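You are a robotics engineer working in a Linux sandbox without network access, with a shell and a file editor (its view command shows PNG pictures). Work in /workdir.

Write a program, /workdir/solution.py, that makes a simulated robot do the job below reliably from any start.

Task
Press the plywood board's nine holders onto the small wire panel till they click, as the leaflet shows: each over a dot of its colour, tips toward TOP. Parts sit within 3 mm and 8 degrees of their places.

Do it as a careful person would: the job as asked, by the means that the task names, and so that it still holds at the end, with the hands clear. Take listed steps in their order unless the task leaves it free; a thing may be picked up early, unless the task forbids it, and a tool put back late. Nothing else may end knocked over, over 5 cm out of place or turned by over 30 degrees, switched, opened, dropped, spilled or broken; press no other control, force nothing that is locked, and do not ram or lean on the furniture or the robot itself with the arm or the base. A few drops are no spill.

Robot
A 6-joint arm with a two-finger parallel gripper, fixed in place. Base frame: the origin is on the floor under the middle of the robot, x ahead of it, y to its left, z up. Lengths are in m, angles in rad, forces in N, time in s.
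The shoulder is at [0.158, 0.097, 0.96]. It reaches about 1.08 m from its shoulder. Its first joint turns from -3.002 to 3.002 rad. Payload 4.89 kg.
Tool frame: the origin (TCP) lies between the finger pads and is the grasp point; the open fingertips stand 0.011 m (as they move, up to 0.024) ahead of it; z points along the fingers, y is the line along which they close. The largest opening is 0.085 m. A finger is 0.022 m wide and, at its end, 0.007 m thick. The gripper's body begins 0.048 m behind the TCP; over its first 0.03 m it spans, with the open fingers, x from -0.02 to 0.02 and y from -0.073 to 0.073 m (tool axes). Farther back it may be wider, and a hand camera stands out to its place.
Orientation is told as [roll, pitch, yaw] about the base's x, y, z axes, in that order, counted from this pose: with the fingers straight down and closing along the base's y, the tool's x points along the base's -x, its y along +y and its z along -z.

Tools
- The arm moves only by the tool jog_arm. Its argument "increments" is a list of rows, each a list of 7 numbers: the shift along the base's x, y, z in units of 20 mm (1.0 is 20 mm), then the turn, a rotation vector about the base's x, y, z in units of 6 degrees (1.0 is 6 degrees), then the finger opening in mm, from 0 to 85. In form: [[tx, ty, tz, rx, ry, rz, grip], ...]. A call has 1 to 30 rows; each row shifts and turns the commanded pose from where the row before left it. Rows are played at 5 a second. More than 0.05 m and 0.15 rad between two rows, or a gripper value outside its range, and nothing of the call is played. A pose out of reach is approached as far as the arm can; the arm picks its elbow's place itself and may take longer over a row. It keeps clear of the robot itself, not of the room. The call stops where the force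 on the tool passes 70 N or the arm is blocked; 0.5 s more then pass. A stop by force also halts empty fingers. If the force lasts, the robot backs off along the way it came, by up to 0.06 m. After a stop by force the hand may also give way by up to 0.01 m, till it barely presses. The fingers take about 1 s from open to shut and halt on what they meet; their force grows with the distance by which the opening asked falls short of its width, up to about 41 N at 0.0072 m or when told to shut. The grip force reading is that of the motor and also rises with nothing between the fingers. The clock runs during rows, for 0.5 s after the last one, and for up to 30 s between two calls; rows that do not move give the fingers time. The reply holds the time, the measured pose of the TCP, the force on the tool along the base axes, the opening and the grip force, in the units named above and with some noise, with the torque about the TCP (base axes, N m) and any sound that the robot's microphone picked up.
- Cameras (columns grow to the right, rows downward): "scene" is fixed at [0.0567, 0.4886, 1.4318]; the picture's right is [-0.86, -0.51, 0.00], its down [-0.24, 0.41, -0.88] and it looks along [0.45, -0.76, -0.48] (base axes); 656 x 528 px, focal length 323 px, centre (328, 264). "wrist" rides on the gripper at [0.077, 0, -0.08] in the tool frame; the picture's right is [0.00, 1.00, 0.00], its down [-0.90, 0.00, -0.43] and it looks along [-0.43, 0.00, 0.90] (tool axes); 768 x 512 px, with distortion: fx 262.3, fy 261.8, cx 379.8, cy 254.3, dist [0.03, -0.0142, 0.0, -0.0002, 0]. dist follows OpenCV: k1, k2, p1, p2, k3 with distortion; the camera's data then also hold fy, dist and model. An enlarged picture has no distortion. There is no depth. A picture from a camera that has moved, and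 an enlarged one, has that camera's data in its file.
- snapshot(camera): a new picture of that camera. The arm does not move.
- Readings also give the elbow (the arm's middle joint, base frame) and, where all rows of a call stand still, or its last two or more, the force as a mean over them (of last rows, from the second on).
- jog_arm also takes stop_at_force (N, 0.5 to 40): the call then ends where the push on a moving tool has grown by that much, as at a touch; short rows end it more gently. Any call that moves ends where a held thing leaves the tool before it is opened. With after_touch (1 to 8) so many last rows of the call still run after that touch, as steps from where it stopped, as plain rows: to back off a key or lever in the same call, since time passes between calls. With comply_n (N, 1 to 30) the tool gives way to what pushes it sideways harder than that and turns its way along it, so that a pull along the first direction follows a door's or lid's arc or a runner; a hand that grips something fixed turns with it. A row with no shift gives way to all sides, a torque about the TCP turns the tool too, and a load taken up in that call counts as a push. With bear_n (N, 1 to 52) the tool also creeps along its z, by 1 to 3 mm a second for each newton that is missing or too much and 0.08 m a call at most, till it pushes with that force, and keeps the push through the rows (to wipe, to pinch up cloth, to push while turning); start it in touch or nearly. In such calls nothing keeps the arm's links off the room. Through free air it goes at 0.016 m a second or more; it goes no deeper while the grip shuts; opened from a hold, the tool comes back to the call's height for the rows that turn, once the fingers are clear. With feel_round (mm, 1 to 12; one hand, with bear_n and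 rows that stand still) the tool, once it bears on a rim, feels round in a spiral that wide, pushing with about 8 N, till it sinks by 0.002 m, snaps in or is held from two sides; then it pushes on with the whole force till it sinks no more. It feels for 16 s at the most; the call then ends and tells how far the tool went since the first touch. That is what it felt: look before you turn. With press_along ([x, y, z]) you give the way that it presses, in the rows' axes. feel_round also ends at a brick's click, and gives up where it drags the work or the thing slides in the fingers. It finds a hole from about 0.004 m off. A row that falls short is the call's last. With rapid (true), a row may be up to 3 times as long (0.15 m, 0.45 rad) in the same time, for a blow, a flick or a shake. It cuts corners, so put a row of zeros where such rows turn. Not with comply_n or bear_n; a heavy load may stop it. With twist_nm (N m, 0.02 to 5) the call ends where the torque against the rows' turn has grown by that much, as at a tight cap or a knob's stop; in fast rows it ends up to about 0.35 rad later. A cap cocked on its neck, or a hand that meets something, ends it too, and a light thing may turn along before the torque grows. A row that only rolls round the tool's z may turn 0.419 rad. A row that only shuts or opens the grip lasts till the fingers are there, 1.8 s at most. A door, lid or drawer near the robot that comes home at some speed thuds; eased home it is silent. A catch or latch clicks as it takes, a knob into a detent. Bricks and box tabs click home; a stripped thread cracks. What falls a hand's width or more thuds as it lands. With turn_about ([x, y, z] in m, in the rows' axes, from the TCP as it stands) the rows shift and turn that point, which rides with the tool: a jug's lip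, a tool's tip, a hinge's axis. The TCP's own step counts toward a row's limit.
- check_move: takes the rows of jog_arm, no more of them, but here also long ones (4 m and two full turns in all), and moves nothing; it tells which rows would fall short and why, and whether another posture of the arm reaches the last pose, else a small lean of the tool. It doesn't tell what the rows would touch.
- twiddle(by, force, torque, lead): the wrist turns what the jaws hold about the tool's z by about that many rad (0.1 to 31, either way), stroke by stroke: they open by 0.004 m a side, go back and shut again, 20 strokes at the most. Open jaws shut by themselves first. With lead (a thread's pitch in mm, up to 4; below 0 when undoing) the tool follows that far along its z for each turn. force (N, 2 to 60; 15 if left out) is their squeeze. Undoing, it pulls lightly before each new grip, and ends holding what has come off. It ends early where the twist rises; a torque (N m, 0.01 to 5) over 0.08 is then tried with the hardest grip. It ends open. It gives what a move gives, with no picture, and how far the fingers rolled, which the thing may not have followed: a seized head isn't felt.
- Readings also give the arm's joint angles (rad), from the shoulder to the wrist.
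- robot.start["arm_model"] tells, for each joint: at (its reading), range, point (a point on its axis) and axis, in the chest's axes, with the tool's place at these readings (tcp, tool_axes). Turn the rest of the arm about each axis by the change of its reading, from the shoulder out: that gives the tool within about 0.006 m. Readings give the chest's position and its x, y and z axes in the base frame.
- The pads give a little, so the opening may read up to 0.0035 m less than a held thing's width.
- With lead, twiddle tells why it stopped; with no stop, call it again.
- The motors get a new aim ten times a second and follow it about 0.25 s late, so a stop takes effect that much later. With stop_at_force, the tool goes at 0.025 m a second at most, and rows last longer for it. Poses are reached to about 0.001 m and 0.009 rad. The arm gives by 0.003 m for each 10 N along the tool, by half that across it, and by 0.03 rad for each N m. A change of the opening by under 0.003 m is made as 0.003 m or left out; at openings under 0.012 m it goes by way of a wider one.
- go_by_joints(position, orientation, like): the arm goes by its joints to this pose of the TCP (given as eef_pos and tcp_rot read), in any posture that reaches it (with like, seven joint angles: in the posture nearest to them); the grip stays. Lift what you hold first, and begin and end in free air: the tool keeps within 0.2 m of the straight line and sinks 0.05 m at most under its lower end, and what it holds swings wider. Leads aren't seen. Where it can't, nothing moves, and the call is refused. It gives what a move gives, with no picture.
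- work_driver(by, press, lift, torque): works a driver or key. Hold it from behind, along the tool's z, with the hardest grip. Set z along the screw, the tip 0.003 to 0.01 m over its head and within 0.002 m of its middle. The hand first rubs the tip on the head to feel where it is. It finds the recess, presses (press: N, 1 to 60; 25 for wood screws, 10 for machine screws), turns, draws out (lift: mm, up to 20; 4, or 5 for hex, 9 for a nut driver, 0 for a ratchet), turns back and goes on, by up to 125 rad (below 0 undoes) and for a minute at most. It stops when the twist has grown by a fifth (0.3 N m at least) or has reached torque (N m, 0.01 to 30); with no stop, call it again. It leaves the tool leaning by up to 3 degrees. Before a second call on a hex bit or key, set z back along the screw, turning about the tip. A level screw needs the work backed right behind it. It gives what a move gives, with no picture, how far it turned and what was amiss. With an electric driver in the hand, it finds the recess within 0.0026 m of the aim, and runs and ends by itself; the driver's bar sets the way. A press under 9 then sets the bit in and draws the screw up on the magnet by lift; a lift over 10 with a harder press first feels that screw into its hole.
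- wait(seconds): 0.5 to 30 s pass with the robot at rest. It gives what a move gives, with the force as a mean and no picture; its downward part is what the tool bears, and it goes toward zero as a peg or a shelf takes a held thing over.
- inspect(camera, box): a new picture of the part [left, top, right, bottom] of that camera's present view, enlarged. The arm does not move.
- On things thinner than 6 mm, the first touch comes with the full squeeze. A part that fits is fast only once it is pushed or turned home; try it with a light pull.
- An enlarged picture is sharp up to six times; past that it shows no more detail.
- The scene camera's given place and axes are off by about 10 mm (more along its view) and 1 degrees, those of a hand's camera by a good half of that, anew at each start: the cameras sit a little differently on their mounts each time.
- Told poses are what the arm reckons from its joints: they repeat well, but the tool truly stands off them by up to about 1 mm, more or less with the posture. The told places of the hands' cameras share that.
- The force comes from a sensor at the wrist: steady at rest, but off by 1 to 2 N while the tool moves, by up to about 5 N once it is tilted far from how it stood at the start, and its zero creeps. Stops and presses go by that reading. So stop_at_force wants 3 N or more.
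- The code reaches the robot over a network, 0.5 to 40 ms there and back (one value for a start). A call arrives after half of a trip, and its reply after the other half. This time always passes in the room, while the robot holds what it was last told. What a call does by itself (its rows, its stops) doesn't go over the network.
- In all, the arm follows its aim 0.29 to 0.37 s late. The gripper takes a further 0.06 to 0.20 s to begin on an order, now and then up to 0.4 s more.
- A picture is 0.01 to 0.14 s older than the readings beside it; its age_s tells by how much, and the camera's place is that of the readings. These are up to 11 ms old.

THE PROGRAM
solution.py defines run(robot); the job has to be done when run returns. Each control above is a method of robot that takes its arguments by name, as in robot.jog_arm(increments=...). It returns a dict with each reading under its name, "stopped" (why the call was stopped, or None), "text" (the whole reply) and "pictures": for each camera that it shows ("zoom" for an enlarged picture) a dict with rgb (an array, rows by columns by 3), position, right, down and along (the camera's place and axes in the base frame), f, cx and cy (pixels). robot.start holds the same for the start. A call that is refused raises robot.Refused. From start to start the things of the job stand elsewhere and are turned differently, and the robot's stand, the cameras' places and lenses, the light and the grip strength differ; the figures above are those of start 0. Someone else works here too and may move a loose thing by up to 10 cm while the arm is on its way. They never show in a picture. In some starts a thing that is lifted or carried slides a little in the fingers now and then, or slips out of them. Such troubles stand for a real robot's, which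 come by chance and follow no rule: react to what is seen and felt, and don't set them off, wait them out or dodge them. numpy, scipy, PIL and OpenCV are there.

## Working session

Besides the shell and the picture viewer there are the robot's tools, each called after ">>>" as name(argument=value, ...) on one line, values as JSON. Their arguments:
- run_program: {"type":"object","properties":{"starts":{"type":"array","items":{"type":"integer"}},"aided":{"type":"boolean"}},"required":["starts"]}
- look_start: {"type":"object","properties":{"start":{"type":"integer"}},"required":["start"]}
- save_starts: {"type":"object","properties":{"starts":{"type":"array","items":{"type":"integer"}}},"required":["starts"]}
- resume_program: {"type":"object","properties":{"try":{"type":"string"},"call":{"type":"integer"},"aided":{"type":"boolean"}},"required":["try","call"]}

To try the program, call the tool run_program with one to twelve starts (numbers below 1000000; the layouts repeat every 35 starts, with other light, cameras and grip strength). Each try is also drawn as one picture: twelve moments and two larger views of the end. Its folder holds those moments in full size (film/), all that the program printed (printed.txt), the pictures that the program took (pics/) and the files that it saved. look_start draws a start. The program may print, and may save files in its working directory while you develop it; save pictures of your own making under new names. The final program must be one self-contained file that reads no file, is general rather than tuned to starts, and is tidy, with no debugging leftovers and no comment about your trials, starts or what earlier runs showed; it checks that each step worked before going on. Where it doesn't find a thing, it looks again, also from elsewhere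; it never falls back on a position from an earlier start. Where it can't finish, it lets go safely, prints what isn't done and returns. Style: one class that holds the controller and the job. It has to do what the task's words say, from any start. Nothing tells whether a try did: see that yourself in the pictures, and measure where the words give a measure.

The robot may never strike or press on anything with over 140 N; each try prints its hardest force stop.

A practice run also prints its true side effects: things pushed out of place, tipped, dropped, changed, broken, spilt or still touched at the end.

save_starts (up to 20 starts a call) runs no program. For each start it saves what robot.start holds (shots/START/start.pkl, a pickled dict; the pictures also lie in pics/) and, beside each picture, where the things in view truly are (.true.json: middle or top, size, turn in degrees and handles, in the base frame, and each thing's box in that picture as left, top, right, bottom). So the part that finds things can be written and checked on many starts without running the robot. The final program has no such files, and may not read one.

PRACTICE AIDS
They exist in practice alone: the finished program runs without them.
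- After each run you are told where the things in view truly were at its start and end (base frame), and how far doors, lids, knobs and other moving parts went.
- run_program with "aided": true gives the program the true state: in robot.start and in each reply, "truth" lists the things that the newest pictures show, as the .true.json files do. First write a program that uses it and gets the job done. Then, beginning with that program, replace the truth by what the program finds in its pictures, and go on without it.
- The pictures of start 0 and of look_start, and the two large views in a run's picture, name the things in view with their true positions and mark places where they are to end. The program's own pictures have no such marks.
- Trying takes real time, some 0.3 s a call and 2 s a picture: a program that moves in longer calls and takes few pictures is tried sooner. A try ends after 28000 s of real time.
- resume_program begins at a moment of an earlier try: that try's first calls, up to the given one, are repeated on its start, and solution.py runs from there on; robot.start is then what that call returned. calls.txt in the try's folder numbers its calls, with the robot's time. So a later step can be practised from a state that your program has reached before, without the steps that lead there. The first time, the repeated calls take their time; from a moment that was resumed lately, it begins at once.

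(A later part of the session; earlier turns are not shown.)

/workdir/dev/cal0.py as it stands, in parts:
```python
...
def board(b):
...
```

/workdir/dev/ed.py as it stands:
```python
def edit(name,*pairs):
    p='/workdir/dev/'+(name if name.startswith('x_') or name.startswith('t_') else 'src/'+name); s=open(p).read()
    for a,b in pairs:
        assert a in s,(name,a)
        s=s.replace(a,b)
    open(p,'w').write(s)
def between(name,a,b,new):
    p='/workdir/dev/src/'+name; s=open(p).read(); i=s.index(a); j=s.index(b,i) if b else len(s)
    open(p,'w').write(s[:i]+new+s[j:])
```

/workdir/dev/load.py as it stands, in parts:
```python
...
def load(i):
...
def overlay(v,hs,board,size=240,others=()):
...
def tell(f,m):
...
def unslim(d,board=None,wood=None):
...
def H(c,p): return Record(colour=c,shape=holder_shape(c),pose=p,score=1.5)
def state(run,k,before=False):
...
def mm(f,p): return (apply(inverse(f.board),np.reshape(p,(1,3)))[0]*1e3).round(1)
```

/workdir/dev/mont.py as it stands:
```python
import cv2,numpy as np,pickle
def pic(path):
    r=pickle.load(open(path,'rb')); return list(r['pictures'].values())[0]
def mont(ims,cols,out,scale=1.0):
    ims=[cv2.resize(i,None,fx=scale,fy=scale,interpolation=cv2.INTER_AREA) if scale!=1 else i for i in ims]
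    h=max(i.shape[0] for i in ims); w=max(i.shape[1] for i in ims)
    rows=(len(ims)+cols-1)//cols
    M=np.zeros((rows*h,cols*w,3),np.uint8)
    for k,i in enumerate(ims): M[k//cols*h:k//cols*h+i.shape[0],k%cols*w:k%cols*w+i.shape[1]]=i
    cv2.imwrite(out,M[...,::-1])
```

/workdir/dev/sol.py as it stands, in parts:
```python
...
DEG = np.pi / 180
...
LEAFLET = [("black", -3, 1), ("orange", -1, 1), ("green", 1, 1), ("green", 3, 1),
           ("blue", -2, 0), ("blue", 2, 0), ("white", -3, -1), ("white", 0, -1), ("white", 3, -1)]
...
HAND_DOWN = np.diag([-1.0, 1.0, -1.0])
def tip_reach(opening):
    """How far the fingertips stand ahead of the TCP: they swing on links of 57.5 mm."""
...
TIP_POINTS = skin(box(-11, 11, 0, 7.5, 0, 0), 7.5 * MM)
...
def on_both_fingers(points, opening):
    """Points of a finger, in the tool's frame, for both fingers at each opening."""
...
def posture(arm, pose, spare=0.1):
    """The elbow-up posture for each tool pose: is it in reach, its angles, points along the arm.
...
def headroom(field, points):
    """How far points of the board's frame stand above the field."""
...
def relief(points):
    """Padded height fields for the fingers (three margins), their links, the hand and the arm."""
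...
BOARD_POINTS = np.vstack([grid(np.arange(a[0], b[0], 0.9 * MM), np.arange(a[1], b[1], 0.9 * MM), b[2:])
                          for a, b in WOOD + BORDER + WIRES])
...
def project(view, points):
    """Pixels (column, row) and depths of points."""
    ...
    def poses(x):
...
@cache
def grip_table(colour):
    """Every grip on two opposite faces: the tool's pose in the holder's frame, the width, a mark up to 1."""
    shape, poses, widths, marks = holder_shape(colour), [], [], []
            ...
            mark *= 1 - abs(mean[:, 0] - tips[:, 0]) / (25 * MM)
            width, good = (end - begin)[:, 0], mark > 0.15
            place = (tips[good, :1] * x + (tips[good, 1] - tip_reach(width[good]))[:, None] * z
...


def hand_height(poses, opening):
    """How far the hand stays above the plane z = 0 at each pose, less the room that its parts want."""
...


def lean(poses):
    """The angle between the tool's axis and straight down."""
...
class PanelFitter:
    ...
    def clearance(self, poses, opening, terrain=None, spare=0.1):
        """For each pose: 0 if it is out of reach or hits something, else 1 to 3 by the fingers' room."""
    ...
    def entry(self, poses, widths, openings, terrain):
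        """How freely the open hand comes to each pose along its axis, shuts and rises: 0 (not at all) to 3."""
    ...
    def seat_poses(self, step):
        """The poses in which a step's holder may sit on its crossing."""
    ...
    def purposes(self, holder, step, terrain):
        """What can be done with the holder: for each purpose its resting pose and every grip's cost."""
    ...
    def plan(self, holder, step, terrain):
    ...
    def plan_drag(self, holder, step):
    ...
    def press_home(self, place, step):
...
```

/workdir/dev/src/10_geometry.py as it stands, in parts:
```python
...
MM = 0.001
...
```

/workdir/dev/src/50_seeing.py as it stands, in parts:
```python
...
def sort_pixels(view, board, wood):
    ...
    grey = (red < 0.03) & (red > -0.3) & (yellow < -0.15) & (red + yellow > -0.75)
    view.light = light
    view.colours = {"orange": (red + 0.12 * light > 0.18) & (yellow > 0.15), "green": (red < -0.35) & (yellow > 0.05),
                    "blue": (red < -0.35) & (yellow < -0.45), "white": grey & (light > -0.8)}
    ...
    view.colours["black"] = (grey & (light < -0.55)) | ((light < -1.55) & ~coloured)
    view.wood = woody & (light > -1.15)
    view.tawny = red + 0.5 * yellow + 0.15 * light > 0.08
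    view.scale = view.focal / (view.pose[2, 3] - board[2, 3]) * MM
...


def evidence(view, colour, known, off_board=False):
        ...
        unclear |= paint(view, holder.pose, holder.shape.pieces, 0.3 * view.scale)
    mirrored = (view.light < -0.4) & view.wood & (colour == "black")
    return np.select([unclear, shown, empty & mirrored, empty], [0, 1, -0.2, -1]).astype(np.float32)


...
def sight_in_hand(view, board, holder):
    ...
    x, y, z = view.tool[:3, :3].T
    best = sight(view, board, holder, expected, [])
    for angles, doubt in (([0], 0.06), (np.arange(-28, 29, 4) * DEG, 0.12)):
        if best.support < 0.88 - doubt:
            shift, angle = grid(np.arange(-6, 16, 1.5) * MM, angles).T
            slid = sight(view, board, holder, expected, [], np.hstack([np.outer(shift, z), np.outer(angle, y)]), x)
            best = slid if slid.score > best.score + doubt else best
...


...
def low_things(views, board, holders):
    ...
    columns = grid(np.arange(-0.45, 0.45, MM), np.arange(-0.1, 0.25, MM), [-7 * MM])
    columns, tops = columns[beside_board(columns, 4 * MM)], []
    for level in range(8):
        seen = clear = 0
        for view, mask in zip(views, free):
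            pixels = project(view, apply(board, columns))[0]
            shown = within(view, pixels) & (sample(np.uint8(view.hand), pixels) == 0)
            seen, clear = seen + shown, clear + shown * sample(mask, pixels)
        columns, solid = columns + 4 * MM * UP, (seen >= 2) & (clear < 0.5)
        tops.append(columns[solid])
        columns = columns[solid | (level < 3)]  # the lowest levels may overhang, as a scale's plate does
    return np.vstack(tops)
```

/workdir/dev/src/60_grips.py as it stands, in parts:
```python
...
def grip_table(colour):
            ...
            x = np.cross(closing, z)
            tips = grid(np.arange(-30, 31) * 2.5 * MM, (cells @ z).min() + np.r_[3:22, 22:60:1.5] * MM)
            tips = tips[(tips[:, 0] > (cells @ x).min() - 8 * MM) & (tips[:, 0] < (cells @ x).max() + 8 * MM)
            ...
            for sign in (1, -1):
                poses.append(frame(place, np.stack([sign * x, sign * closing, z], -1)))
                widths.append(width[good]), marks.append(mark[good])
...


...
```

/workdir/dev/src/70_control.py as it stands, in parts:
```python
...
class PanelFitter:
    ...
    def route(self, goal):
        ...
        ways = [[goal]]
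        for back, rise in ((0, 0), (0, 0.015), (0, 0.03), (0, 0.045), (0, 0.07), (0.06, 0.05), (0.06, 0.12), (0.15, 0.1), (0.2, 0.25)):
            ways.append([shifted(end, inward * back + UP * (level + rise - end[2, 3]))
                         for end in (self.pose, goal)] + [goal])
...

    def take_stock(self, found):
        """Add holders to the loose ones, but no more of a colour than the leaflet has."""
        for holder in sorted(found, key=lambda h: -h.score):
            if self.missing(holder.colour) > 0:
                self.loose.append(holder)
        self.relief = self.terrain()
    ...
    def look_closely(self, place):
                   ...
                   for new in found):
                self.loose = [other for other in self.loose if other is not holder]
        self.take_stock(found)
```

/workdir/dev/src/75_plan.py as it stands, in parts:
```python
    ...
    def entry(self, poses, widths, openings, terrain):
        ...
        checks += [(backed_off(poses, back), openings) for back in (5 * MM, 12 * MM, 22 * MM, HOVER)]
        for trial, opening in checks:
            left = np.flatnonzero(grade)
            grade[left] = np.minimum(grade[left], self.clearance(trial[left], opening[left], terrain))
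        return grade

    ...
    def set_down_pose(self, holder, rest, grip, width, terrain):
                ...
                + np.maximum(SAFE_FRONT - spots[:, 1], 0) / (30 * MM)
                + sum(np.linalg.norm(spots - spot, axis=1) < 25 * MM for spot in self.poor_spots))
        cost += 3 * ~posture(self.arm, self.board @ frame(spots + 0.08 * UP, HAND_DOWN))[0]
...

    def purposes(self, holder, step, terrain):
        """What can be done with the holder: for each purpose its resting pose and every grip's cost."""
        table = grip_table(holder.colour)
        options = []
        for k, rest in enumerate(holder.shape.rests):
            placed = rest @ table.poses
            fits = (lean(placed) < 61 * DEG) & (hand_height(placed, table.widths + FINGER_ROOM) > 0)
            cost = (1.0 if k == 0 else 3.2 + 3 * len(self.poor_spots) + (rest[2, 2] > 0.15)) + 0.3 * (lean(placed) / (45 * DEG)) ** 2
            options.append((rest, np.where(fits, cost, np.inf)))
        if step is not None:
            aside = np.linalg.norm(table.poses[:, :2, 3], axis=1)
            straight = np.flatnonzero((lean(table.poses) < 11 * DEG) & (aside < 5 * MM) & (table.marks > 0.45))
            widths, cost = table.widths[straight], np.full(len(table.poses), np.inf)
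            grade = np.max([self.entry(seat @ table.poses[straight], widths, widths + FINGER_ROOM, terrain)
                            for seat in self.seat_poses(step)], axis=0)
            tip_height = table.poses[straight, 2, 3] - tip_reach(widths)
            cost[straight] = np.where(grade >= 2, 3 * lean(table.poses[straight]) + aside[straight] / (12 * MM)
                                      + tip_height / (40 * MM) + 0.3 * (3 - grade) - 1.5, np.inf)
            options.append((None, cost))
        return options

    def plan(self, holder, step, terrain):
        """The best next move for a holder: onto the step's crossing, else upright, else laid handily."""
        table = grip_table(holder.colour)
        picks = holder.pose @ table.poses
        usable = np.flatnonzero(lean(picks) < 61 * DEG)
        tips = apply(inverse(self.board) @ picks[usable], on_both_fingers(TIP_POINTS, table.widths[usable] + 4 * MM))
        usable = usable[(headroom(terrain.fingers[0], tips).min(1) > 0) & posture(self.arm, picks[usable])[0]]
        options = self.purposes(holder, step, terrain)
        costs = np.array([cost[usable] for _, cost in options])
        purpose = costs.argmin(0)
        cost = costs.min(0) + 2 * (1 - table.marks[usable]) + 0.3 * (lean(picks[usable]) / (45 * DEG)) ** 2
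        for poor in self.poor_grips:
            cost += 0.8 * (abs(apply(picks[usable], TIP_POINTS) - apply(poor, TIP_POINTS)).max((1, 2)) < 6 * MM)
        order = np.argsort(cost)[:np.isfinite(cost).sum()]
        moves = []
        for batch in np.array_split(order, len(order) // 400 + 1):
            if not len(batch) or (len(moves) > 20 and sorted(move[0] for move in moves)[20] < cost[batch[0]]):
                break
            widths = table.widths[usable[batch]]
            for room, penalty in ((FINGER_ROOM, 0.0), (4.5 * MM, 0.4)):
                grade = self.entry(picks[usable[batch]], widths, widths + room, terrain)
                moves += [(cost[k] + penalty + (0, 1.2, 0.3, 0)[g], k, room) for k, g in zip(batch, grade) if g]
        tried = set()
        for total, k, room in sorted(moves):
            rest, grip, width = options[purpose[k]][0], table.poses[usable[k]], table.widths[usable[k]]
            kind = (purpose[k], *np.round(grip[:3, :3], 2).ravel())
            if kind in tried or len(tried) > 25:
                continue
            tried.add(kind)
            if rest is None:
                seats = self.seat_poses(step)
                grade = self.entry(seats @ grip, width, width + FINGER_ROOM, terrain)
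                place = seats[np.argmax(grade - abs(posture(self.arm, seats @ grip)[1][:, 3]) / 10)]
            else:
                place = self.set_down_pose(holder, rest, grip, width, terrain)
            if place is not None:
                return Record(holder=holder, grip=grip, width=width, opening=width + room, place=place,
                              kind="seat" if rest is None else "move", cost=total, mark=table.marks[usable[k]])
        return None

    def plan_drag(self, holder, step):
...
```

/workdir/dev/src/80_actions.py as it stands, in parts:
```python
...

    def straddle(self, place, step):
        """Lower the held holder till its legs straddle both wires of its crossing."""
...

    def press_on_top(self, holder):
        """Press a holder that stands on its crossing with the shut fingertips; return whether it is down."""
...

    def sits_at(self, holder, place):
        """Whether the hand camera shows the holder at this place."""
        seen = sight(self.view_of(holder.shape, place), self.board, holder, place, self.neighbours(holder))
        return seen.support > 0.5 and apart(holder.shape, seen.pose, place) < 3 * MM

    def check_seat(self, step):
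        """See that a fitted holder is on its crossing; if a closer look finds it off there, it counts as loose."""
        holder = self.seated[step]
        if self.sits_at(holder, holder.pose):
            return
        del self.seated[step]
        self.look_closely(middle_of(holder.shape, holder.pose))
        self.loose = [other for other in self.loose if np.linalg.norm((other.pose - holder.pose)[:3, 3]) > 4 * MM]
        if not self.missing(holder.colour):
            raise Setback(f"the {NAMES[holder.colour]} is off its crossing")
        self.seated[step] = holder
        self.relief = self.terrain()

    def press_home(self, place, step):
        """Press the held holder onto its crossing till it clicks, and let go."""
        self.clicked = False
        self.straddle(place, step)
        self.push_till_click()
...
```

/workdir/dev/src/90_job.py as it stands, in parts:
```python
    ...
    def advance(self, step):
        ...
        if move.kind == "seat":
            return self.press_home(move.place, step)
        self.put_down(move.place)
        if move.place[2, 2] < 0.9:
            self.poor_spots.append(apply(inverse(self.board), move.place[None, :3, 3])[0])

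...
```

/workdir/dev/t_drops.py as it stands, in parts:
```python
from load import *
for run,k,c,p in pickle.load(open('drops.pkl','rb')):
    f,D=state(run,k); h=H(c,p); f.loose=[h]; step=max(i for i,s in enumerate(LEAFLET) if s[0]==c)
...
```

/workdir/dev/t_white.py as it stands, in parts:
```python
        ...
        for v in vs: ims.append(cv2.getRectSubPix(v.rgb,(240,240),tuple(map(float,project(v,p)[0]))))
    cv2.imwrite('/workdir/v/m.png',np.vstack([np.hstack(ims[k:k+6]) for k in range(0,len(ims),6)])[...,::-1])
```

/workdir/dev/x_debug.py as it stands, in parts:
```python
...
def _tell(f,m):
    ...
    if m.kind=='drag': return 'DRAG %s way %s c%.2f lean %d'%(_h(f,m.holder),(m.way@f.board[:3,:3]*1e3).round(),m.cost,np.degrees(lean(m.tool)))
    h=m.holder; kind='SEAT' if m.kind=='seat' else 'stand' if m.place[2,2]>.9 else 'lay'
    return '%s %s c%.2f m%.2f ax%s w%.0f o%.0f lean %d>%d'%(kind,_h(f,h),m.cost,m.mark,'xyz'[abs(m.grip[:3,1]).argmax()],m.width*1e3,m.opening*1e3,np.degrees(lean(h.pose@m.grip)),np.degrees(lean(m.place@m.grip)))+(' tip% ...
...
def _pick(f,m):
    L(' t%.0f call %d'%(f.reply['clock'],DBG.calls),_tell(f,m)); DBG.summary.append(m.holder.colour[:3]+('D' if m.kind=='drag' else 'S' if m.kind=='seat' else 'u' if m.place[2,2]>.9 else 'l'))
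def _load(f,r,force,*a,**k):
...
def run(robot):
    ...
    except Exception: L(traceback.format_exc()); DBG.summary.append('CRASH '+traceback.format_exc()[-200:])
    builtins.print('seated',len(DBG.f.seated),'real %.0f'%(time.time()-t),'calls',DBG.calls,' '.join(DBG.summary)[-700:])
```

```bash
cd /workdir/dev; export OMP_NUM_THREADS=1 PYTHONPATH=.:$PYTHONPATH; cat > /tmp/e.py <<'E'
from ed import *
edit('50_seeing.py',
("    view.light = light\n",""),
("    view.wood = woody & (light > -1.15)\n","    view.wood, view.shaded = woody & (light > -1.15), light < -0.4\n"),
("mirrored = (view.light < -0.4) & view.wood &","mirrored = view.shaded & view.wood &"),
("""    columns, tops = columns[beside_board(columns, 4 * MM)], []
""","""    columns = columns[beside_board(columns, 4 * MM)]
    tops, rising = np.full(len(columns), np.nan), np.arange(len(columns))
"""),
("""            pixels = project(view, apply(board, columns))[0]
""","""            pixels = project(view, apply(board, columns[rising] + level * 4 * MM * UP))[0]
"""),
("""        columns, solid = columns + 4 * MM * UP, (seen >= 2) & (clear < 0.5)
        tops.append(columns[solid])
        columns = columns[solid | (level < 3)]  # the lowest levels may overhang, as a scale's plate does
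    return np.vstack(tops)
""","""        solid = (seen >= 2) & (clear < 0.5)
        tops[rising[solid]] = (level + 1) * 4 * MM
        rising = rising[solid | (level < 3)]  # the lowest levels may overhang, as a scale's plate does
    return (columns + np.outer(tops, UP))[np.isfinite(tops)]
"""),
)
edit('60_grips.py',
("poses.append(frame(place, np.stack([sign * x, sign * closing, z], -1)))","poses.append(np.float32(frame(place, np.stack([sign * x, sign * closing, z], -1))))"))
edit('75_plan.py',
("""        for trial, opening in checks:
            left = np.flatnonzero(grade)
            grade[left] = np.minimum(grade[left], self.clearance(trial[left], opening[left], terrain))
""","""        for trial, opening in checks:
            for left in np.array_split(np.flatnonzero(grade), np.count_nonzero(grade) // 250 + 1):
                grade[left] = np.minimum(grade[left], self.clearance(trial[left], opening[left], terrain))
"""))
E
python3 /tmp/e.py; cd ..; python3 dev/build.py dev/x_debug.py; cd dev; grep -n "\.light" src/*.py t_*.py x_*.py; python3 /tmp/d.py
```

```text
t_tint.py:12:            v=unslim(d,D['board'],D['wood']); T=tints(v.rgb)-D['wood']; T[...,0]=v.light
import peak RSS 106 MB step peak 0 now 0
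shapes peak RSS 160 MB step peak 59 now 1
black 105506
table peak RSS 160 MB step peak 22 now 10
orange 97076
table peak RSS 160 MB step peak 43 now 18
green 132240
table peak RSS 175 MB step peak 55 now 28
blue 89382
table peak RSS 175 MB step peak 45 now 35
white 96318
table peak RSS 175 MB step peak 53 now 43
state peak RSS 223 MB step peak 114 now 59
424672
SEAT c-0.67 m0.92 axx w9 o18 lean 0>0 tip27.0
plan peak RSS 315 MB step peak 167 now 59
views peak RSS 318 MB step peak 193 now 174
find peak RSS 357 MB step peak 230 now 174
low peak RSS 357 MB step peak 216 now 174
```

```bash
cd /workdir/dev; export OMP_NUM_THREADS=1 PYTHONPATH=.:$PYTHONPATH; cat > /tmp/e.py <<'E'
from ed import *
edit('50_seeing.py',
("""    best = sight(view, board, holder, expected, [])
    for angles""","""    best = sight(view, board, holder, expected, [])
    sunk = dot(middle_of(holder.shape, best.pose) - middle_of(holder.shape, expected), z)
    if sunk > 0.7 * MM:  # one view can't tell a slide from a shift across the fingers; a slide is likelier
        best = sight(view, board, holder, expected, [], np.outer([2, 3, 4], np.r_[sunk * z, 0, 0, 0]), x)
    for angles"""))
edit('70_control.py',
("""    def take_stock(self, found):
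        \"\"\"Add holders to the loose ones, but no more of a colour than the leaflet has.\"\"\"
        for holder in sorted(found, key=lambda h: -h.score):
            if self.missing(holder.colour) > 0:
""","""    def take_stock(self, found, sure=np.inf):
        \"\"\"Add holders to the loose ones: as many as the leaflet has, and more only with sure support.\"\"\"
        for holder in sorted(found, key=lambda h: -h.score):
            if self.missing(holder.colour) > 0 or holder.support > sure:
"""),
("""                self.loose = [other for other in self.loose if other is not holder]
        self.take_stock(found)
""","""                self.loose = [other for other in self.loose if other is not holder]
        self.take_stock(found, sure=0.7)
"""),
("""        for back, rise in ((0, 0), (0, 0.015), (0, 0.03), (0, 0.045), (0, 0.07), (0.06, 0.05), (0.06, 0.12), (0.15, 0.1), (0.2, 0.25)):
""","""        detours = [(0, 0), (0, 15), (0, 30), (0, 45), (0, 70), (60, 50), (60, 120), (150, 100), (200, 250)]
        for back, rise in np.array(detours) * MM:
"""))
between('80_actions.py','    def straddle(self','    def press_on_top','''    def registered(self, view, place, holders):
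        """A place on the panel, corrected by where a view shows the wires around it."""
        crossing = apply(inverse(self.board), place[None, :3, 3])[0] * [1, 1, 0]
        wires, support = sight_wires(view, self.board, holders, crossing)
        return wires @ inverse(self.board) @ place if support > 0.55 else place

    def straddle(self, place):
        """Lower the held holder till its legs straddle both wires of its crossing."""
        highest = -np.inf
        for x, y in ((0, 0), (-1.3, 0), (1.3, 0), (0, 1.2), (0, -1.2), (-2.6, 0), (2.6, 0)):
            seat = self.registered(self.hover_over(place), place, [self.held, *self.neighbours()])
            goal = seat @ inverse(self.held.in_hand) @ frame([x * MM, y * MM, 0.0])
            if self.lower_to(goal, 8.0) < 5 * MM or self.clicked or self.pose[2, 3] < highest - 5.5 * MM:
                return
            highest = max(highest, self.pose[2, 3])
            self.rise_over(goal)
        raise Setback(f"the legs of the {NAMES[self.held.colour]} don't go over the wires")

''')
between('80_actions.py','    def sits_at(self','    def press_home','''    def sits_at(self, holder, place):
        """Whether the hand camera shows the holder at this place on the panel."""
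        view, others = self.view_of(holder.shape, place), self.neighbours(holder)
        place = self.registered(view, place, [holder, *others])
        seen = sight(view, self.board, holder, place, others)
        return seen.support > 0.5 and apart(holder.shape, seen.pose, place) < 3 * MM

    def check_seat(self, step):
        """See that a fitted holder is on its crossing; if a closer look finds it off there, it counts as loose."""
        holder = self.seated[step]
        if self.sits_at(holder, holder.pose):
            return
        del self.seated[step]
        self.look_closely(middle_of(holder.shape, holder.pose))
        elsewhere = [other for other in self.loose if np.linalg.norm((other.pose - holder.pose)[:3, 3]) > 4 * MM]
        if len(elsewhere) == len(self.loose) and self.missing(holder.colour) <= 0:
            raise Setback(f"the {NAMES[holder.colour]} is off its crossing")
        self.loose, self.seated[step] = elsewhere, holder
        self.relief = self.terrain()

''')
edit('80_actions.py',("self.straddle(place, step)","self.straddle(place)"))
edit('75_plan.py',("+ sum(np.linalg.norm(spots - spot, axis=1) < 25 * MM for spot in self.poor_spots))","+ 2 * sum(np.linalg.norm(spots - spot, axis=1) < 35 * MM for spot in self.poor_spots))"))
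edit('x_debug.py',("'calls',DBG.calls,","'calls',DBG.calls,'rss',__import__('resource').getrusage(0).ru_maxrss//1024,"))
E
python3 /tmp/e.py; cd ..; python3 dev/build.py dev/x_debug.py; cd dev; python3 t_drops.py
```

```text
start0 3 white [-134.  -58.   13.] el20 stand c3.13 m0.18 axy w15 o24 lean 14>54 at[-209  -16] 
start0 5 green [-58.   9.  16.] el13 stand c2.03 m0.74 axx w9 o18 lean 21>54 at[-209  -16] 
start0 9 black [51. 18. 10.] el14 stand c2.76 m0.38 axy w18 o27 lean 55>20 at[210 -16] 
start0 11 blue [-93.  15.   9.] el0 NONE NONE
start0 13 orange [120.  48.  17.] el21 stand c1.50 m0.92 axx w28 o37 lean 34>34 at[200  23] 
start2 3 green [-105.   23.   14.] el14 stand c2.91 m0.26 axx w9 o18 lean 30>45 at[-210  -16] 
start2 7 black [60. 23. 12.] el89 SEAT c-0.96 m0.94 axx w24 o33 lean 0>0 tip16.5 
start2 9 white [ 82. -16.  12.] el13 lay c4.91 m0.15 axy w15 o24 lean 3>10 at[222  -5] 
start2 11 blue [-102.   61.   15.] el31 NONE DRAG way [ 8. -5.  0.] c9.06 lean 0
start4 2 white [-126.  -20.   15.] el89 SEAT c-0.80 m0.86 axx w9 o18 lean 0>0 tip16.5 
start4 5 white [  9. -59.  13.] el19 stand c4.71 m0.16 axx w9 o14 lean 50>20 at[209 -16] 
start4 8 white [115. -78.  12.] el-2 lay c3.80 m0.82 axx w18 o27 lean 27>30 at[207  -9] 
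start4 10 blue [-104.   48.   14.] el29 stand c2.84 m0.23 axx w19 o28 lean 21>40 at[-209  -16] 
start4 12 orange [135.  60.  19.] el27 stand c1.72 m0.88 axx w28 o37 lean 12>54 at[209 -16] 
start5 3 white [-120.   16.   12.] el13 lay c4.90 m0.17 axy w18 o27 lean 1>15 at[-209    0] 
start5 5 green [-24.   2.  16.] el19 stand c1.73 m0.91 axy w5 o14 lean 10>59 at[-209  -16] 
start5 7 white [20.  6. 11.] el9 stand c4.83 m0.18 axx w9 o14 lean 20>59 at[-209  -16] 
start5 9 black [51. 14. 12.] el-89 lay c4.96 m0.43 axx w18 o27 lean 54>34 at[-223    6] 
start5 11 white [102. -52.  13.] el22 stand c2.93 m0.20 axx w9 o18 lean 32>34 at[210 -16] 
start5 13 blue [-125.   54.   11.] el11 stand c3.18 m0.16 axy w14 o23 lean 28>49 at[-209  -16] 
start5 15 orange [100.  49.  18.] el0 stand c3.24 m0.19 axx w28 o37 lean 40>49 at[200  23] 
start6 3 green [-84.  55.  16.] el0 stand c3.58 m0.16 axx w18 o27 lean 49>40 at[-209  -16] 
start6 5 white [ 18. -53.  11.] el-18 NONE NONE
start6 7 black [59. 15. 12.] el6 lay c4.98 m0.16 axz w25 o34 lean 6>24 at[213  -4] 
start6 9 white [131. -21.  14.] el24 stand c2.83 m0.26 axx w9 o18 lean 20>45 at[209 -16] 
start6 11 blue [-121.   52.   16.] el21 stand c2.37 m0.59 axy w14 o23 lean 8>60 at[-209  -16] 
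start6 13 orange [107.  29.  15.] el-26 lay c3.70 m0.79 axx w18 o27 lean 21>0 at[210   6] 
start7 2 white [-94. -56.  13.] el19 stand c2.98 m0.21 axy w18 o27 lean 25>45 at[-210  -16] 
start7 4 green [-68.  52.  15.] el14 stand c2.87 m0.35 axx w9 o18 lean 15>59 at[-210  -16] 
start7 6 white [  9. -61.  19.] el-19 lay c3.30 m0.97 axy w18 o27 lean 13>10 at[208   0] 
start7 8 black [59. 13. 12.] el-88 NONE DRAG way [-6.  6.  0.] c14.00 lean 0
start7 10 white [ 82. -56.  13.] el21 stand c2.96 m0.21 axx w9 o18 lean 23>45 at[210 -15] 
start7 13 orange [120.  14.  20.] el39 stand c2.54 m0.38 axy w5 o14 lean 6>45 at[210 -15] 
```

```bash
cd /workdir/dev; export OMP_NUM_THREADS=1 PYTHONPATH=.:$PYTHONPATH; cat > /tmp/n.py <<'E'
from load import *
import sol
src=open('sol.py').read()
i=src.index('@cache\ndef grip_table'); j=src.index('def hand_height')
exec(src[i:j].replace('mark > 0.15','mark > %s'%sys.argv[1]),vars(sol))
ims=[]
for run,k,c,p in pickle.load(open('drops.pkl','rb')):
    if (run[4:],k) not in (('start0',11),('start2',11),('start6',5),('start7',8)): continue
    f,D=state(run,k); h=H(c,p); f.loose=[h]; step=max(i for i,s in enumerate(LEAFLET) if s[0]==c)
    f.seated={i:H(LEAFLET[i][0],f.seat_poses(i)[0]) for i in range(step)}
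    f.seated={i:o for i,o in f.seated.items() if np.linalg.norm(apply(o.pose,o.shape.probes)[:,None]-apply(p,h.shape.probes),axis=-1).min()>4*MM}
    t=time.time(); m=f.plan(h,step,f.terrain(h))
    print(run[4:],k,c,len(sol.grip_table(c).poses),mm(f,middle_of(h.shape,p)).round(),'el%d'%np.degrees(np.arcsin(p[2,2])),tell(f,m),'' if m and m.cost<6 else tell(f,f.plan_drag(h,step)))
    for v in D['views']: ims.append(overlay(unslim(v,D['board'],D['wood']),[h],D['board']))
mont(ims,6,'/workdir/v/m.png',1.0)
E
python3 /tmp/n.py 0.05
```

```text
start0 11 blue 116596 [-93.  15.   9.] el0 lay c7.04 m0.05 axz w33 o42 lean 50>49 at[-214    0] NONE
start2 11 blue 116596 [-102.   61.   15.] el31 lay c6.45 m0.06 axy w18 o27 lean 3>33 at[-214    0] DRAG way [ 8. -5.  0.] c9.04 lean 0
start6 5 white 125868 [ 18. -53.  11.] el-18 NONE NONE
start7 8 black 132868 [59. 13. 12.] el-88 NONE DRAG way [-6.  6.  0.] c14.00 lean 0
```

View /workdir/v/m.png

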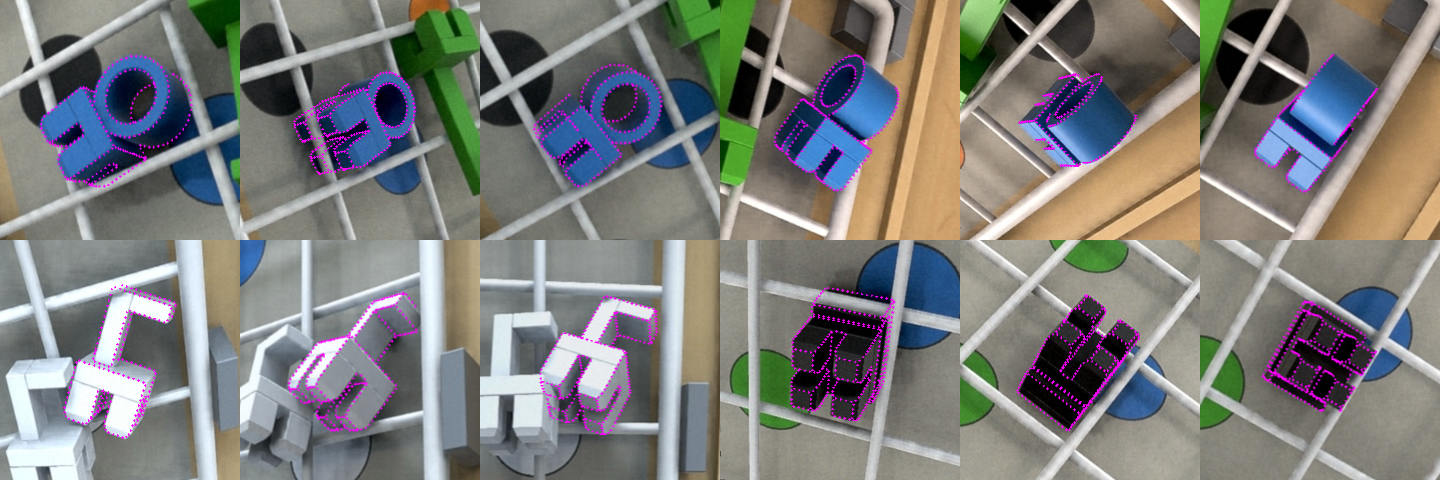

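```bash
cd /workdir/dev; export OMP_NUM_THREADS=1 PYTHONPATH=.:$PYTHONPATH; cat > /tmp/n2.py <<'E'
from load import *
import sol
src=open('sol.py').read()
i=src.index('@cache\ndef grip_table'); j=src.index('def hand_height')
exec(src[i:j].replace('mark > 0.15','mark > %s'%sys.argv[1]),vars(sol))
for run,k,c,p in pickle.load(open('drops.pkl','rb')):
    if (run[4:],k) not in (('start0',11),('start2',11),('start6',5),('start7',8)): continue
    f,D=state(run,k); h=H(c,p); f.loose=[h]; step=max(i for i,s in enumerate(LEAFLET) if s[0]==c)
    f.seated={i:H(LEAFLET[i][0],f.seat_poses(i)[0]) for i in range(step)}
    f.seated={i:o for i,o in f.seated.items() if np.linalg.norm(apply(o.pose,o.shape.probes)[:,None]-apply(p,h.shape.probes),axis=-1).min()>4*MM}
    T=sol.grip_table(c); ter=f.terrain(h); picks=p@T.poses
    print(run,k,c,'top %.1f'%(apply(inverse(f.board)@p,h.shape.corners)[:,2].max()*1e3),'robot at',mm(f,f.arm.shoulder),list(f.seated))
    u=np.flatnonzero(lean(picks)<61*DEG); 
    tips=apply(inverse(f.board)@picks[u],on_both_fingers(TIP_POINTS,T.widths[u]+4*MM))
    u1=u[headroom(ter.fingers[0],tips).min(1)>0]; u2=u1[posture(f.arm,picks[u1])[0]]
    print(len(u),len(u1),len(u2))
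    for name,t in (('with',ter),('bare',relief(BOARD_POINTS))):
        g=f.entry(picks[u2],T.widths[u2],T.widths[u2]+4.5*MM,t); u3=u2[g>0]
        opts=f.purposes(h,None,t); cost=np.min([o[1][u3] for o in opts],axis=0) if len(u3) else []
        print(name,'free',len(u3),'with purpose',np.isfinite(cost).sum(),[('xyz'[abs(T.poses[k][:3,1]).argmax()],int(np.degrees(lean(picks[k]))),round(T.marks[k],2)) for k in u3[np.argsort(-T.marks[u3])][:12:2]])
E
python3 /tmp/n2.py 0.03
```

```text
012_start0 11 blue top 17.8 robot at [ -21.2 -690.9   90.8] [0, 1, 2, 3]
24530 244 174
with free 8 with purpose 8 [('z', 50, np.float64(0.05)), ('z', 45, np.float64(0.04)), ('z', 45, np.float64(0.03)), ('z', 40, np.float64(0.03))]
bare free 71 with purpose 71 [('z', 14, np.float64(0.09)), ('z', 19, np.float64(0.08)), ('z', 9, np.float64(0.08)), ('z', 14, np.float64(0.08)), ('z', 29, np.float64(0.07)), ('z', 9, np.float64(0.07))]
012_start2 11 blue top 28.2 robot at [ -21.3 -640.5   90.8] [0, 1, 2, 3, 4]
30590 126 112
with free 2 with purpose 2 [('y', 3, np.float64(0.06))]
bare free 33 with purpose 19 [('y', 56, np.float64(0.16)), ('y', 41, np.float64(0.11)), ('y', 28, np.float64(0.11)), ('y', 38, np.float64(0.09)), ('y', 23, np.float64(0.08)), ('y', 8, np.float64(0.08))]
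012_start6 5 white top 27.5 robot at [ -19.  -740.8   91.2] [0, 1, 2, 3, 4, 5, 6]
34876 450 447
with free 2 with purpose 2 [('z', 38, np.float64(0.04))]
bare free 80 with purpose 78 [('y', 29, np.float64(0.1)), ('y', 29, np.float64(0.09)), ('y', 31, np.float64(0.09)), ('y', 29, np.float64(0.09)), ('y', 31, np.float64(0.08)), ('y', 29, np.float64(0.08))]
012_start7 8 black top 24.8 robot at [  82.2 -739.9   90.7] []
33850 8626 5517
with free 4535 with purpose 56 [('x', 1, np.float64(1.0)), ('y', 1, np.float64(1.0)), ('x', 18, np.float64(0.97)), ('x', 6, np.float64(0.97)), ('x', 8, np.float64(0.96)), ('x', 3, np.float64(0.94))]
bare free 4535 with purpose 56 [('x', 1, np.float64(1.0)), ('y', 1, np.float64(1.0)), ('x', 18, np.float64(0.97)), ('x', 6, np.float64(0.97)), ('x', 8, np.float64(0.96)), ('x', 3, np.float64(0.94))]
```

```bash
cd /workdir; cat dev/x_drop.py; for r in runs/013_* runs/014_*; do echo $r $(grep -c "slipped" $r/log.txt) $(grep -c "DRAG" $r/log.txt) $(grep -A1 "slipped" $r/log.txt | grep -c xx); done; grep -h -A3 "slipped" runs/01[34]_*/log.txt | grep "look#" | cut -c1-170
```

```text
def _fit(self):
    self.learn_desk(); rng=np.random.default_rng(int(abs(self.board[0,3]*1e6))%1000)
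    order=['white','green','white','black','white','blue','orange']; truth=[]
    for n,c in enumerate(order):
        try:
            off=lambda h: abs(_mm(self,h.pose[:3,3])[0])>165 or abs(_mm(self,h.pose[:3,3])[1])>85
            ms=[m for m in (self.plan(h,None,self.terrain(h)) for h in self.loose if h.colour==c and off(h)) if m]
            if not ms: continue
            m=min(ms,key=lambda m:m.cost); p=middle_of(m.holder.shape,m.holder.pose); self.look_closely(p)
            h=min([h for h in self.loose if h.colour==c],key=lambda h:distance_to(h,p)); m=self.plan(h,None,self.terrain(h)); self.pick_up(m)
            x,y=[(-110,-30),(-50,35),(0,-36),(55,30),(105,-35),(-115,40),(115,40)][n]+rng.uniform(-10,10,2)
            R=self.pose[:3,:3] if n%3==2 else (spin(0.0)@m.place@m.grip)[:3,:3]
            g=frame(axes=R); low=apply(g@h.in_hand,h.shape.corners); g=frame(self.on_board(x*MM,y*MM,rng.uniform(35,55)*MM)-np.r_[low[:,:2].mean(0),low[:,2].min()],R)
            self.travel(shifted(g,20*MM*UP)); self.slide(-20*MM*UP); self.held=None; self.set_fingers(h.width+25*MM); self.slide(40*MM*UP)
            self.look_closely(self.on_board(x*MM,y*MM,10*MM))
            t=[(t['name'],_mm(self,np.array(t['centre'])).round(),t.get('tilt')) for t in DBG.truth if t['name'] in NAMES.values() and abs(_mm(self,np.array(t['centre']))[0]-x)<70]
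            L('DROP',c,round(x),round(y),'look',DBG.k-1,t)
        except Exception as e:
            L(traceback.format_exc())
            if self.held: self.park()
    self.survey()
PanelFitter.do_job=_fit
def _ga(s,n):
    g=getattr(s.r,n)
    def w(*a,**k):
        DBG.calls+=1; r=g(*a,**k)
        if r.get('truth'): DBG.truth=r['truth']
        return r
    return w
_Count.__getattr__=_ga
runs/013_start1 2 0 0
runs/013_start3 0 2 0
runs/013_start6 3 0 0
runs/013_start7 0 0 0
runs/013_start8 3 1 0
runs/013_start9 0 0 0
runs/014_start10 0 0 0
runs/014_start11 3 0 0
runs/014_start12 0 0 0
runs/014_start13 0 0 0
runs/014_start14 4 0 0
runs/014_start15 1 0 0
runs/014_start16 2 0 0
runs/014_start17 2 1 0
runs/014_start18 0 0 0
runs/014_start19 0 0 0
  look#12 call 334 [229. -56.  10.] 3 views: white[276 -13   9] el0 az-154 s1.62 | white[179 -14   9] el0 az174 s1.56 | blue[220 -60   8] el0 az-105 s1.81
  look#24 call 632 [-165.    7.   10.] 3 views: white[-217  -16    8] el0 az-123 s1.85
  look#25 call 638 [-217.  -16.    8.] 3 views: white[-217  -16    8] el0 az-123 s1.74
  look#3 call 92 [-110.   35.   10.] 3 views: black[-125   53   13] el-26 az158 s1.51
  look#5 call 130 [-210.  -55.   10.] 3 views: black[-212  -38   12] el88 az-171 s1.71
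  look#27 call 691 [-267.  -16.   10.] 3 views: white[-272   -4    8] el-13 az-101 s1.72
  look#9 call 243 [200. -36.  10.] 3 views: white[195 -22   8] el0 az121 s1.71 | green[236 -53  28] el89 az168 s1.65
  look#10 call 249 [236. -53.  28.] 3 views: white[195 -22   8] el0 az121 s1.71 | green[236 -53  28] el89 az68 s1.72
  look#19 call 464 [241.  15.  10.] 3 views: white[195 -22   8] el0 az121 s1.71 | blue[244  19  16] el89 az170 s1.74
  look#22 call 532 [202. -48.  10.] 3 views: white[234 -45   8] el0 az4 s1.68
  look#23 call 538 [234. -45.   8.] 3 views: white[235 -45   8] el0 az4 s1.73
  look#13 call 353 [210.   6.  10.] 3 views: white[175  58   8] el0 az-101 s1.71 | blue[204 -15   9] el2 az-106 s1.84
  look#23 call 614 [204. -19.  10.] 3 views: white[212 -38   9] el0 az-142 s1.72
  look#25 call 653 [109. -37.  10.] 3 views: white[ 87 -60  13] el18 az-133 s1.39
  look#26 call 659 [ 87. -60.  13.] 3 views: white[ 87 -59  13] el18 az-133 s1.36
  look#6 call 121 [-200.   15.   10.] 3 views: green[-267  -20    6] el-6 az44 s1.47 | black[-197   21    8] el0 az-65 s1.60
  look#12 call 272 [244. -64.  10.] 3 views: white[199  -6   9] el0 az158 s1.53 | white[280 -20   8] el0 az-94 s1.41 | green[257 -60   7] el-5 az-75 s1.74
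  look#14 call 311 [91. 20. 10.] 3 views: green[138  23  11] el5 az19 s1.64
  look#15 call 317 [138.  23.  11.] 3 views: white[199  -6   9] el0 az158 s1.53 | green[137  23  11] el5 az19 s1.59
  look#34 call 848 [-148.  -24.   10.] 3 views: white[-183  -54    8] el0 az-85 s1.73
  look#35 call 854 [-183.  -54.    8.] 3 views: white[-183  -55    8] el0 az-86 s1.68
  look#9 call 292 [-5. 24. 10.] 3 views: green[62 40 10] el5 az-85 s1.85
  look#10 call 298 [204.  72.  10.] 3 views: blue[265  26   8] el0 az-6 s1.81
  look#15 call 396 [240.  54.  10.] 3 views: white[177  59   8] el0 az77 s1.57 | white[250 -10   8] el0 az126 s1.76 | blue[243  52   9] el0 az-77 s1.82
  look#16 call 412 [241.  66.  10.] 3 views: white[177  59   8] el0 az77 s1.57 | white[250 -10   8] el0 az126 s1.76 | blue[256  67  16] el89 az141 s1.70
  look#4 call 113 [192.  82.  10.] 3 views: blue[258 116   5] el13 az-25 s1.71 | orange[188  84   9] el0 az153 s1.82 | white[230  80   8] el0 az-79 s1.74
  look#27 call 668 [-147.  -20.   10.] 3 views: white[-181  -54    8] el0 az-100 s1.80
  look#28 call 674 [-181.  -54.    8.] 3 views: white[-181  -54    8] el0 az-100 s1.76
```

```bash
cd /workdir/dev; export OMP_NUM_THREADS=1 PYTHONPATH=.:$PYTHONPATH; cat > /tmp/e.py <<'E'
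from ed import *
edit('60_grips.py',("np.r_[3:22, 22:60:1.5]","np.r_[2:22, 22:60:1.5]"),("mark > 0.15","mark > 0.06"))
between('75_plan.py','    def purposes(self','    def plan(self','''    def purposes(self, holder, step, terrain):
        """What can be done with the holder: for each purpose its kind, its resting pose and every grip's cost."""
        table = grip_table(holder.colour)
        options = [("park", None, np.full(len(table.poses), 6.0 + 3 * len(self.poor_spots)))]
        for k, rest in enumerate(holder.shape.rests):
            placed = rest @ table.poses
            fits = (lean(placed) < 61 * DEG) & (hand_height(placed, table.widths + FINGER_ROOM) > 0)
            cost = 1.0 if k == 0 else 3.2 + 3 * len(self.poor_spots) + (rest[2, 2] > 0.15)
            options.append(("move", rest, np.where(fits, cost + 0.3 * (lean(placed) / (45 * DEG)) ** 2, np.inf)))
        if step is not None:
            aside = np.linalg.norm(table.poses[:, :2, 3], axis=1)
            straight = np.flatnonzero((lean(table.poses) < 11 * DEG) & (aside < 5 * MM) & (table.marks > 0.45))
            widths, cost = table.widths[straight], np.full(len(table.poses), np.inf)
            grade = np.max([self.entry(seat @ table.poses[straight], widths, widths + FINGER_ROOM, terrain)
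                            for seat in self.seat_poses(step)], axis=0)
            tip_height = table.poses[straight, 2, 3] - tip_reach(widths)
            cost[straight] = np.where(grade >= 2, 3 * lean(table.poses[straight]) + aside[straight] / (12 * MM)
                                      + tip_height / (40 * MM) + 0.3 * (3 - grade) - 1.5, np.inf)
            options.append(("seat", None, cost))
        return options

''')
between('75_plan.py','    def plan(self',None,'''    def plan(self, holder, step, terrain):
        """The best next move for a holder: onto the step's crossing, else upright, laid handily or anyhow."""
        table = grip_table(holder.colour)
        picks = holder.pose @ table.poses
        usable = np.flatnonzero(lean(picks) < 61 * DEG)
        tips = apply(inverse(self.board) @ picks[usable], on_both_fingers(TIP_POINTS, table.widths[usable] + 4 * MM))
        usable = usable[headroom(terrain.fingers[0], tips).min(1) > 0]
        usable = usable[posture(self.arm, picks[usable])[0]]
        picks, grips, widths, marks = picks[usable], table.poses[usable], table.widths[usable], table.marks[usable]
        options = self.purposes(holder, step, terrain)
        costs = np.array([cost[usable] for _, _, cost in options])
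        purpose = costs.argmin(0)
        cost = costs.min(0) + 2 * (1 - marks) + 15 * np.maximum(0.15 - marks, 0) + 0.3 * (lean(picks) / (45 * DEG)) ** 2
        for poor in self.poor_grips:
            cost += 0.8 * (abs(apply(picks, TIP_POINTS) - apply(poor, TIP_POINTS)).max((1, 2)) < 6 * MM)
        entries, tried = [], set()
        for batch in np.array_split(np.argsort(cost), len(cost) // 400 + 1):
            for room, penalty in ((FINGER_ROOM, 0.0), (4.5 * MM, 0.4)):
                grade = self.entry(picks[batch], widths[batch], widths[batch] + room, terrain)
                entries += [(cost[k] + penalty + (0, 1.2, 0.3, 0)[g], k, room) for k, g in zip(batch, grade) if g]
            limit = cost[batch[-1]] if len(batch) and cost[batch[-1]] < cost.max() else np.inf
            for total, k, room in sorted(entry for entry in entries if entry[0] <= limit):
                kind, rest, _ = options[purpose[k]]
                attitude = (purpose[k], *np.round(grips[k, :3, :3], 2).ravel())
                if attitude in tried or (len(tried) > 25 and kind != "park"):
                    continue
                tried.add(attitude)
                move = Record(kind=kind, holder=holder, grip=grips[k], width=widths[k], opening=widths[k] + room,
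                              cost=total, mark=marks[k], place=None)
                if kind == "seat":
                    seats = self.seat_poses(step)
                    grade = self.entry(seats @ move.grip, move.width, move.width + FINGER_ROOM, terrain)
                    move.place = seats[np.argmax(grade - abs(posture(self.arm, seats @ move.grip)[1][:, 3]) / 10)]
                elif kind == "move":
                    move.place = self.set_down_pose(holder, rest, move.grip, move.width, terrain)
                if kind == "park" or move.place is not None:
                    return move
        return None

    def fingertip_poses(self, points, outward, terrain):
        """Tool poses with the shut fingertips on the highest of some points of the board's frame, best first."""
        top = points[points[:, 2] > points[:, 2].max() - 1.5 * MM].mean(0)
        x, y, roll, tilt = grid(*[np.arange(-6, 7, 3) * MM] * 2, np.arange(0, 360, 30) * DEG, [0, 15 * DEG, 30 * DEG]).T
        axes = turn(np.outer(tilt, np.cross(outward, UP))) @ turn(np.outer(roll, UP)) @ HAND_DOWN
        tips = apply(self.board, np.stack([top[0] + x, top[1] + y, points[:, 2].max() + 0 * x], -1))
        tools = backed_off(frame(tips, axes), tip_reach(0.0))
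        cost = np.hypot(x, y) / (6 * MM) + tilt / (15 * DEG) + abs(posture(self.arm, tools)[1][:, 3]) / 10
        cost += sum(abs(tools - poor).max((1, 2)) < 0.01 for poor in self.poor_grips)
        cost[self.entry(shifted(tools, -2 * MM * UP), 0.0, 0.0, terrain) < 2] = np.inf
        return tools[np.argsort(cost)[:min(60, np.isfinite(cost).sum())]]

    def sliding_ways(self, points, outward, terrain):
        """Ways along which a holder's points can slide toward more room, best first; then mere nudges."""
        room = ndimage.distance_transform_edt(terrain.bare.heights < points[:, 2].min() + 6 * MM) * terrain.bare.cell
        room = Record(heights=-room, origin=terrain.bare.origin, cell=terrain.bare.cell)
        directions, ways = turn(np.outer(np.arange(24) * 15 * DEG, UP))[:, 0], []
        for way in directions:
            path = points + np.arange(16)[:, None, None] * 3 * MM * way
            caught = (headroom(terrain.bare, path) < -1.5 * MM).mean(1)
            free = np.cumprod((caught <= caught[0] + 0.004) & (path[..., 1].min(1) > DESK_FRONT)).sum()
            for k in range(3, free, 3):
                gain = np.minimum(headroom(room, path[k] * [1, 1, 0]), 25 * MM).mean()
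                loss = 0.02 * k * 3 * MM * (1 + 4 * dot(self.board[:3, :3] @ way, outward))
                ways.append((gain - loss, k * 3 * MM * way))
        ways = [way for _, way in sorted(ways, key=lambda item: -item[0])[:40:4]]
        nudges = 12 * MM * np.roll(directions, 7 * len(self.poor_grips), axis=0)[::8]
        return ways or [way for way in nudges if points[:, 1].min() + way[1] > DESK_FRONT]

    def plan_drag(self, holder, step):
        """A fingertip pose on top of a holder, and a way to slide it to where it is easier to grip."""
        terrain = self.terrain(holder)
        points = apply(inverse(self.board) @ holder.pose, holder.shape.surface[::7])
        outward = unit((holder.pose[:3, 3] - self.arm.shoulder) * [1, 1, 0])
        tools, moves = self.fingertip_poses(points, outward, terrain), []
        for way in self.sliding_ways(points, outward, terrain):
            way, clear = self.board[:3, :3] @ way, tools
            for share in np.linspace(0.2, 1, 5):
                clear = clear[self.clearance(shifted(clear, share * way - 2 * MM * UP), 0.0, terrain) >= 2]
            if len(clear) and len(moves) < 4:
                after = self.plan(Record(**{**vars(holder), "pose": shifted(holder.pose, way)}), step, terrain)
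                moves.append(Record(kind="drag", holder=holder, tool=clear[0], way=way,
                                    cost=4.0 + (after.cost if after else 10.0)))
        return min(moves, key=lambda move: move.cost, default=None)
''')
edit('90_job.py',("""            return self.press_home(move.place, step)
        self.put_down""","""            return self.press_home(move.place, step)
        if move.kind == "park":
            return self.park()
        self.put_down"""))
edit('x_debug.py',("    h=m.holder; kind='SEAT'","    if m.kind=='park': return 'PARKMOVE %s c%.2f m%.2f lean %d'%(_h(f,m.holder),m.cost,m.mark,np.degrees(lean(m.holder.pose@m.grip)))\n    h=m.holder; kind='SEAT'"),
("'D' if m.kind=='drag' else","'D' if m.kind=='drag' else 'P' if m.kind=='park' else"))
s=open('load.py').read().replace("    h=m.holder; kind='SEAT'","    if m.kind=='park': return 'PARK c%.2f m%.2f lean %d'%(m.cost,m.mark,np.degrees(lean(m.holder.pose@m.grip)))\n    h=m.holder; kind='SEAT'"); open('load.py','w').write(s)
E
python3 /tmp/e.py; cd ..; python3 dev/build.py dev/x_debug.py; cd dev; time python3 t_drops.py | cut -c1-150
```

```text
start0 3 white [-134.  -58.   13.] el20 stand c3.13 m0.18 axy w15 o24 lean 14>54 at[-209  -16] 
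start0 5 green [-58.   9.  16.] el13 stand c2.03 m0.74 axx w9 o18 lean 21>54 at[-209  -16] 
start0 9 black [51. 18. 10.] el14 stand c2.76 m0.38 axy w18 o27 lean 55>20 at[210 -16] 
start0 11 blue [-93.  15.   9.] el0 NONE DRAG way [12. -0.  0.] c10.86 lean 0
start0 13 orange [120.  48.  17.] el21 stand c1.50 m0.92 axx w28 o37 lean 34>34 at[200  23] 
start2 3 green [-105.   23.   14.] el14 stand c2.91 m0.26 axx w9 o18 lean 30>45 at[-210  -16] 
start2 7 black [60. 23. 12.] el89 SEAT c-0.96 m0.94 axx w24 o33 lean 0>0 tip16.5 
start2 9 white [ 82. -16.  12.] el13 stand c4.43 m0.08 axy w15 o24 lean 16>59 at[210 -15] 
start2 11 blue [-102.   61.   15.] el31 NONE DRAG way [ 8. -5.  0.] c9.06 lean 0
start4 2 white [-126.  -20.   15.] el89 SEAT c-0.80 m0.86 axx w9 o18 lean 0>0 tip16.5 
start4 5 white [  9. -59.  13.] el19 stand c4.39 m0.12 axx w9 o14 lean 10>59 at[209 -16] 
start4 8 white [115. -78.  12.] el-2 lay c3.80 m0.82 axx w18 o27 lean 27>30 at[207  -9] 
start4 10 blue [-104.   48.   14.] el29 stand c2.84 m0.23 axx w19 o28 lean 21>40 at[-209  -16] 
start4 12 orange [135.  60.  19.] el27 stand c1.72 m0.88 axx w28 o37 lean 12>54 at[209 -16] 
start5 3 white [-120.   16.   12.] el13 stand c4.42 m0.08 axy w15 o24 lean 16>59 at[-209  -16] 
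start5 5 green [-24.   2.  16.] el19 stand c1.73 m0.91 axy w5 o14 lean 10>59 at[-209  -16] 
start5 7 white [20.  6. 11.] el9 stand c4.14 m0.12 axx w9 o18 lean 25>54 at[-209  -16] 
start5 9 black [51. 14. 12.] el-89 lay c4.96 m0.43 axx w18 o27 lean 54>34 at[-223    6] 
start5 11 white [102. -52.  13.] el22 stand c2.93 m0.20 axx w9 o18 lean 32>34 at[210 -16] 
start5 13 blue [-125.   54.   11.] el11 stand c3.18 m0.16 axy w14 o23 lean 28>49 at[-209  -16] 
start5 15 orange [100.  49.  18.] el0 stand c3.24 m0.19 axx w28 o37 lean 40>49 at[200  23] 
start6 3 green [-84.  55.  16.] el0 stand c3.58 m0.16 axx w18 o27 lean 49>40 at[-209  -16] 
start6 5 white [ 18. -53.  11.] el-18 NONE DRAG way [12.  0.  0.] c10.63 lean 0
start6 7 black [59. 15. 12.] el6 lay c4.98 m0.16 axz w25 o34 lean 6>24 at[213  -4] 
start6 9 white [131. -21.  14.] el24 stand c2.83 m0.26 axx w9 o18 lean 20>45 at[209 -16] 
start6 11 blue [-121.   52.   16.] el21 stand c2.37 m0.59 axy w14 o23 lean 8>60 at[-209  -16] 
start6 13 orange [107.  29.  15.] el-26 lay c3.70 m0.79 axx w18 o27 lean 21>0 at[210   6] 
start7 2 white [-94. -56.  13.] el19 stand c2.98 m0.21 axy w18 o27 lean 25>45 at[-210  -16] 
start7 4 green [-68.  52.  15.] el14 stand c2.87 m0.35 axx w9 o18 lean 15>59 at[-210  -16] 
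start7 6 white [  9. -61.  19.] el-19 lay c3.30 m0.97 axy w18 o27 lean 13>10 at[208   0] 
start7 8 black [59. 13. 12.] el-88 PARK c6.10 m0.95 lean 8 DRAG way [-6.  6.  0.] c10.00 lean 0
start7 10 white [ 82. -56.  13.] el21 stand c2.96 m0.21 axx w9 o18 lean 23>45 at[210 -15] 
start7 13 orange [120.  14.  20.] el39 stand c2.54 m0.38 axy w5 o14 lean 6>45 at[210 -15] 
real	1m13.506s
user	1m12.423s
sys	0m1.009s
```

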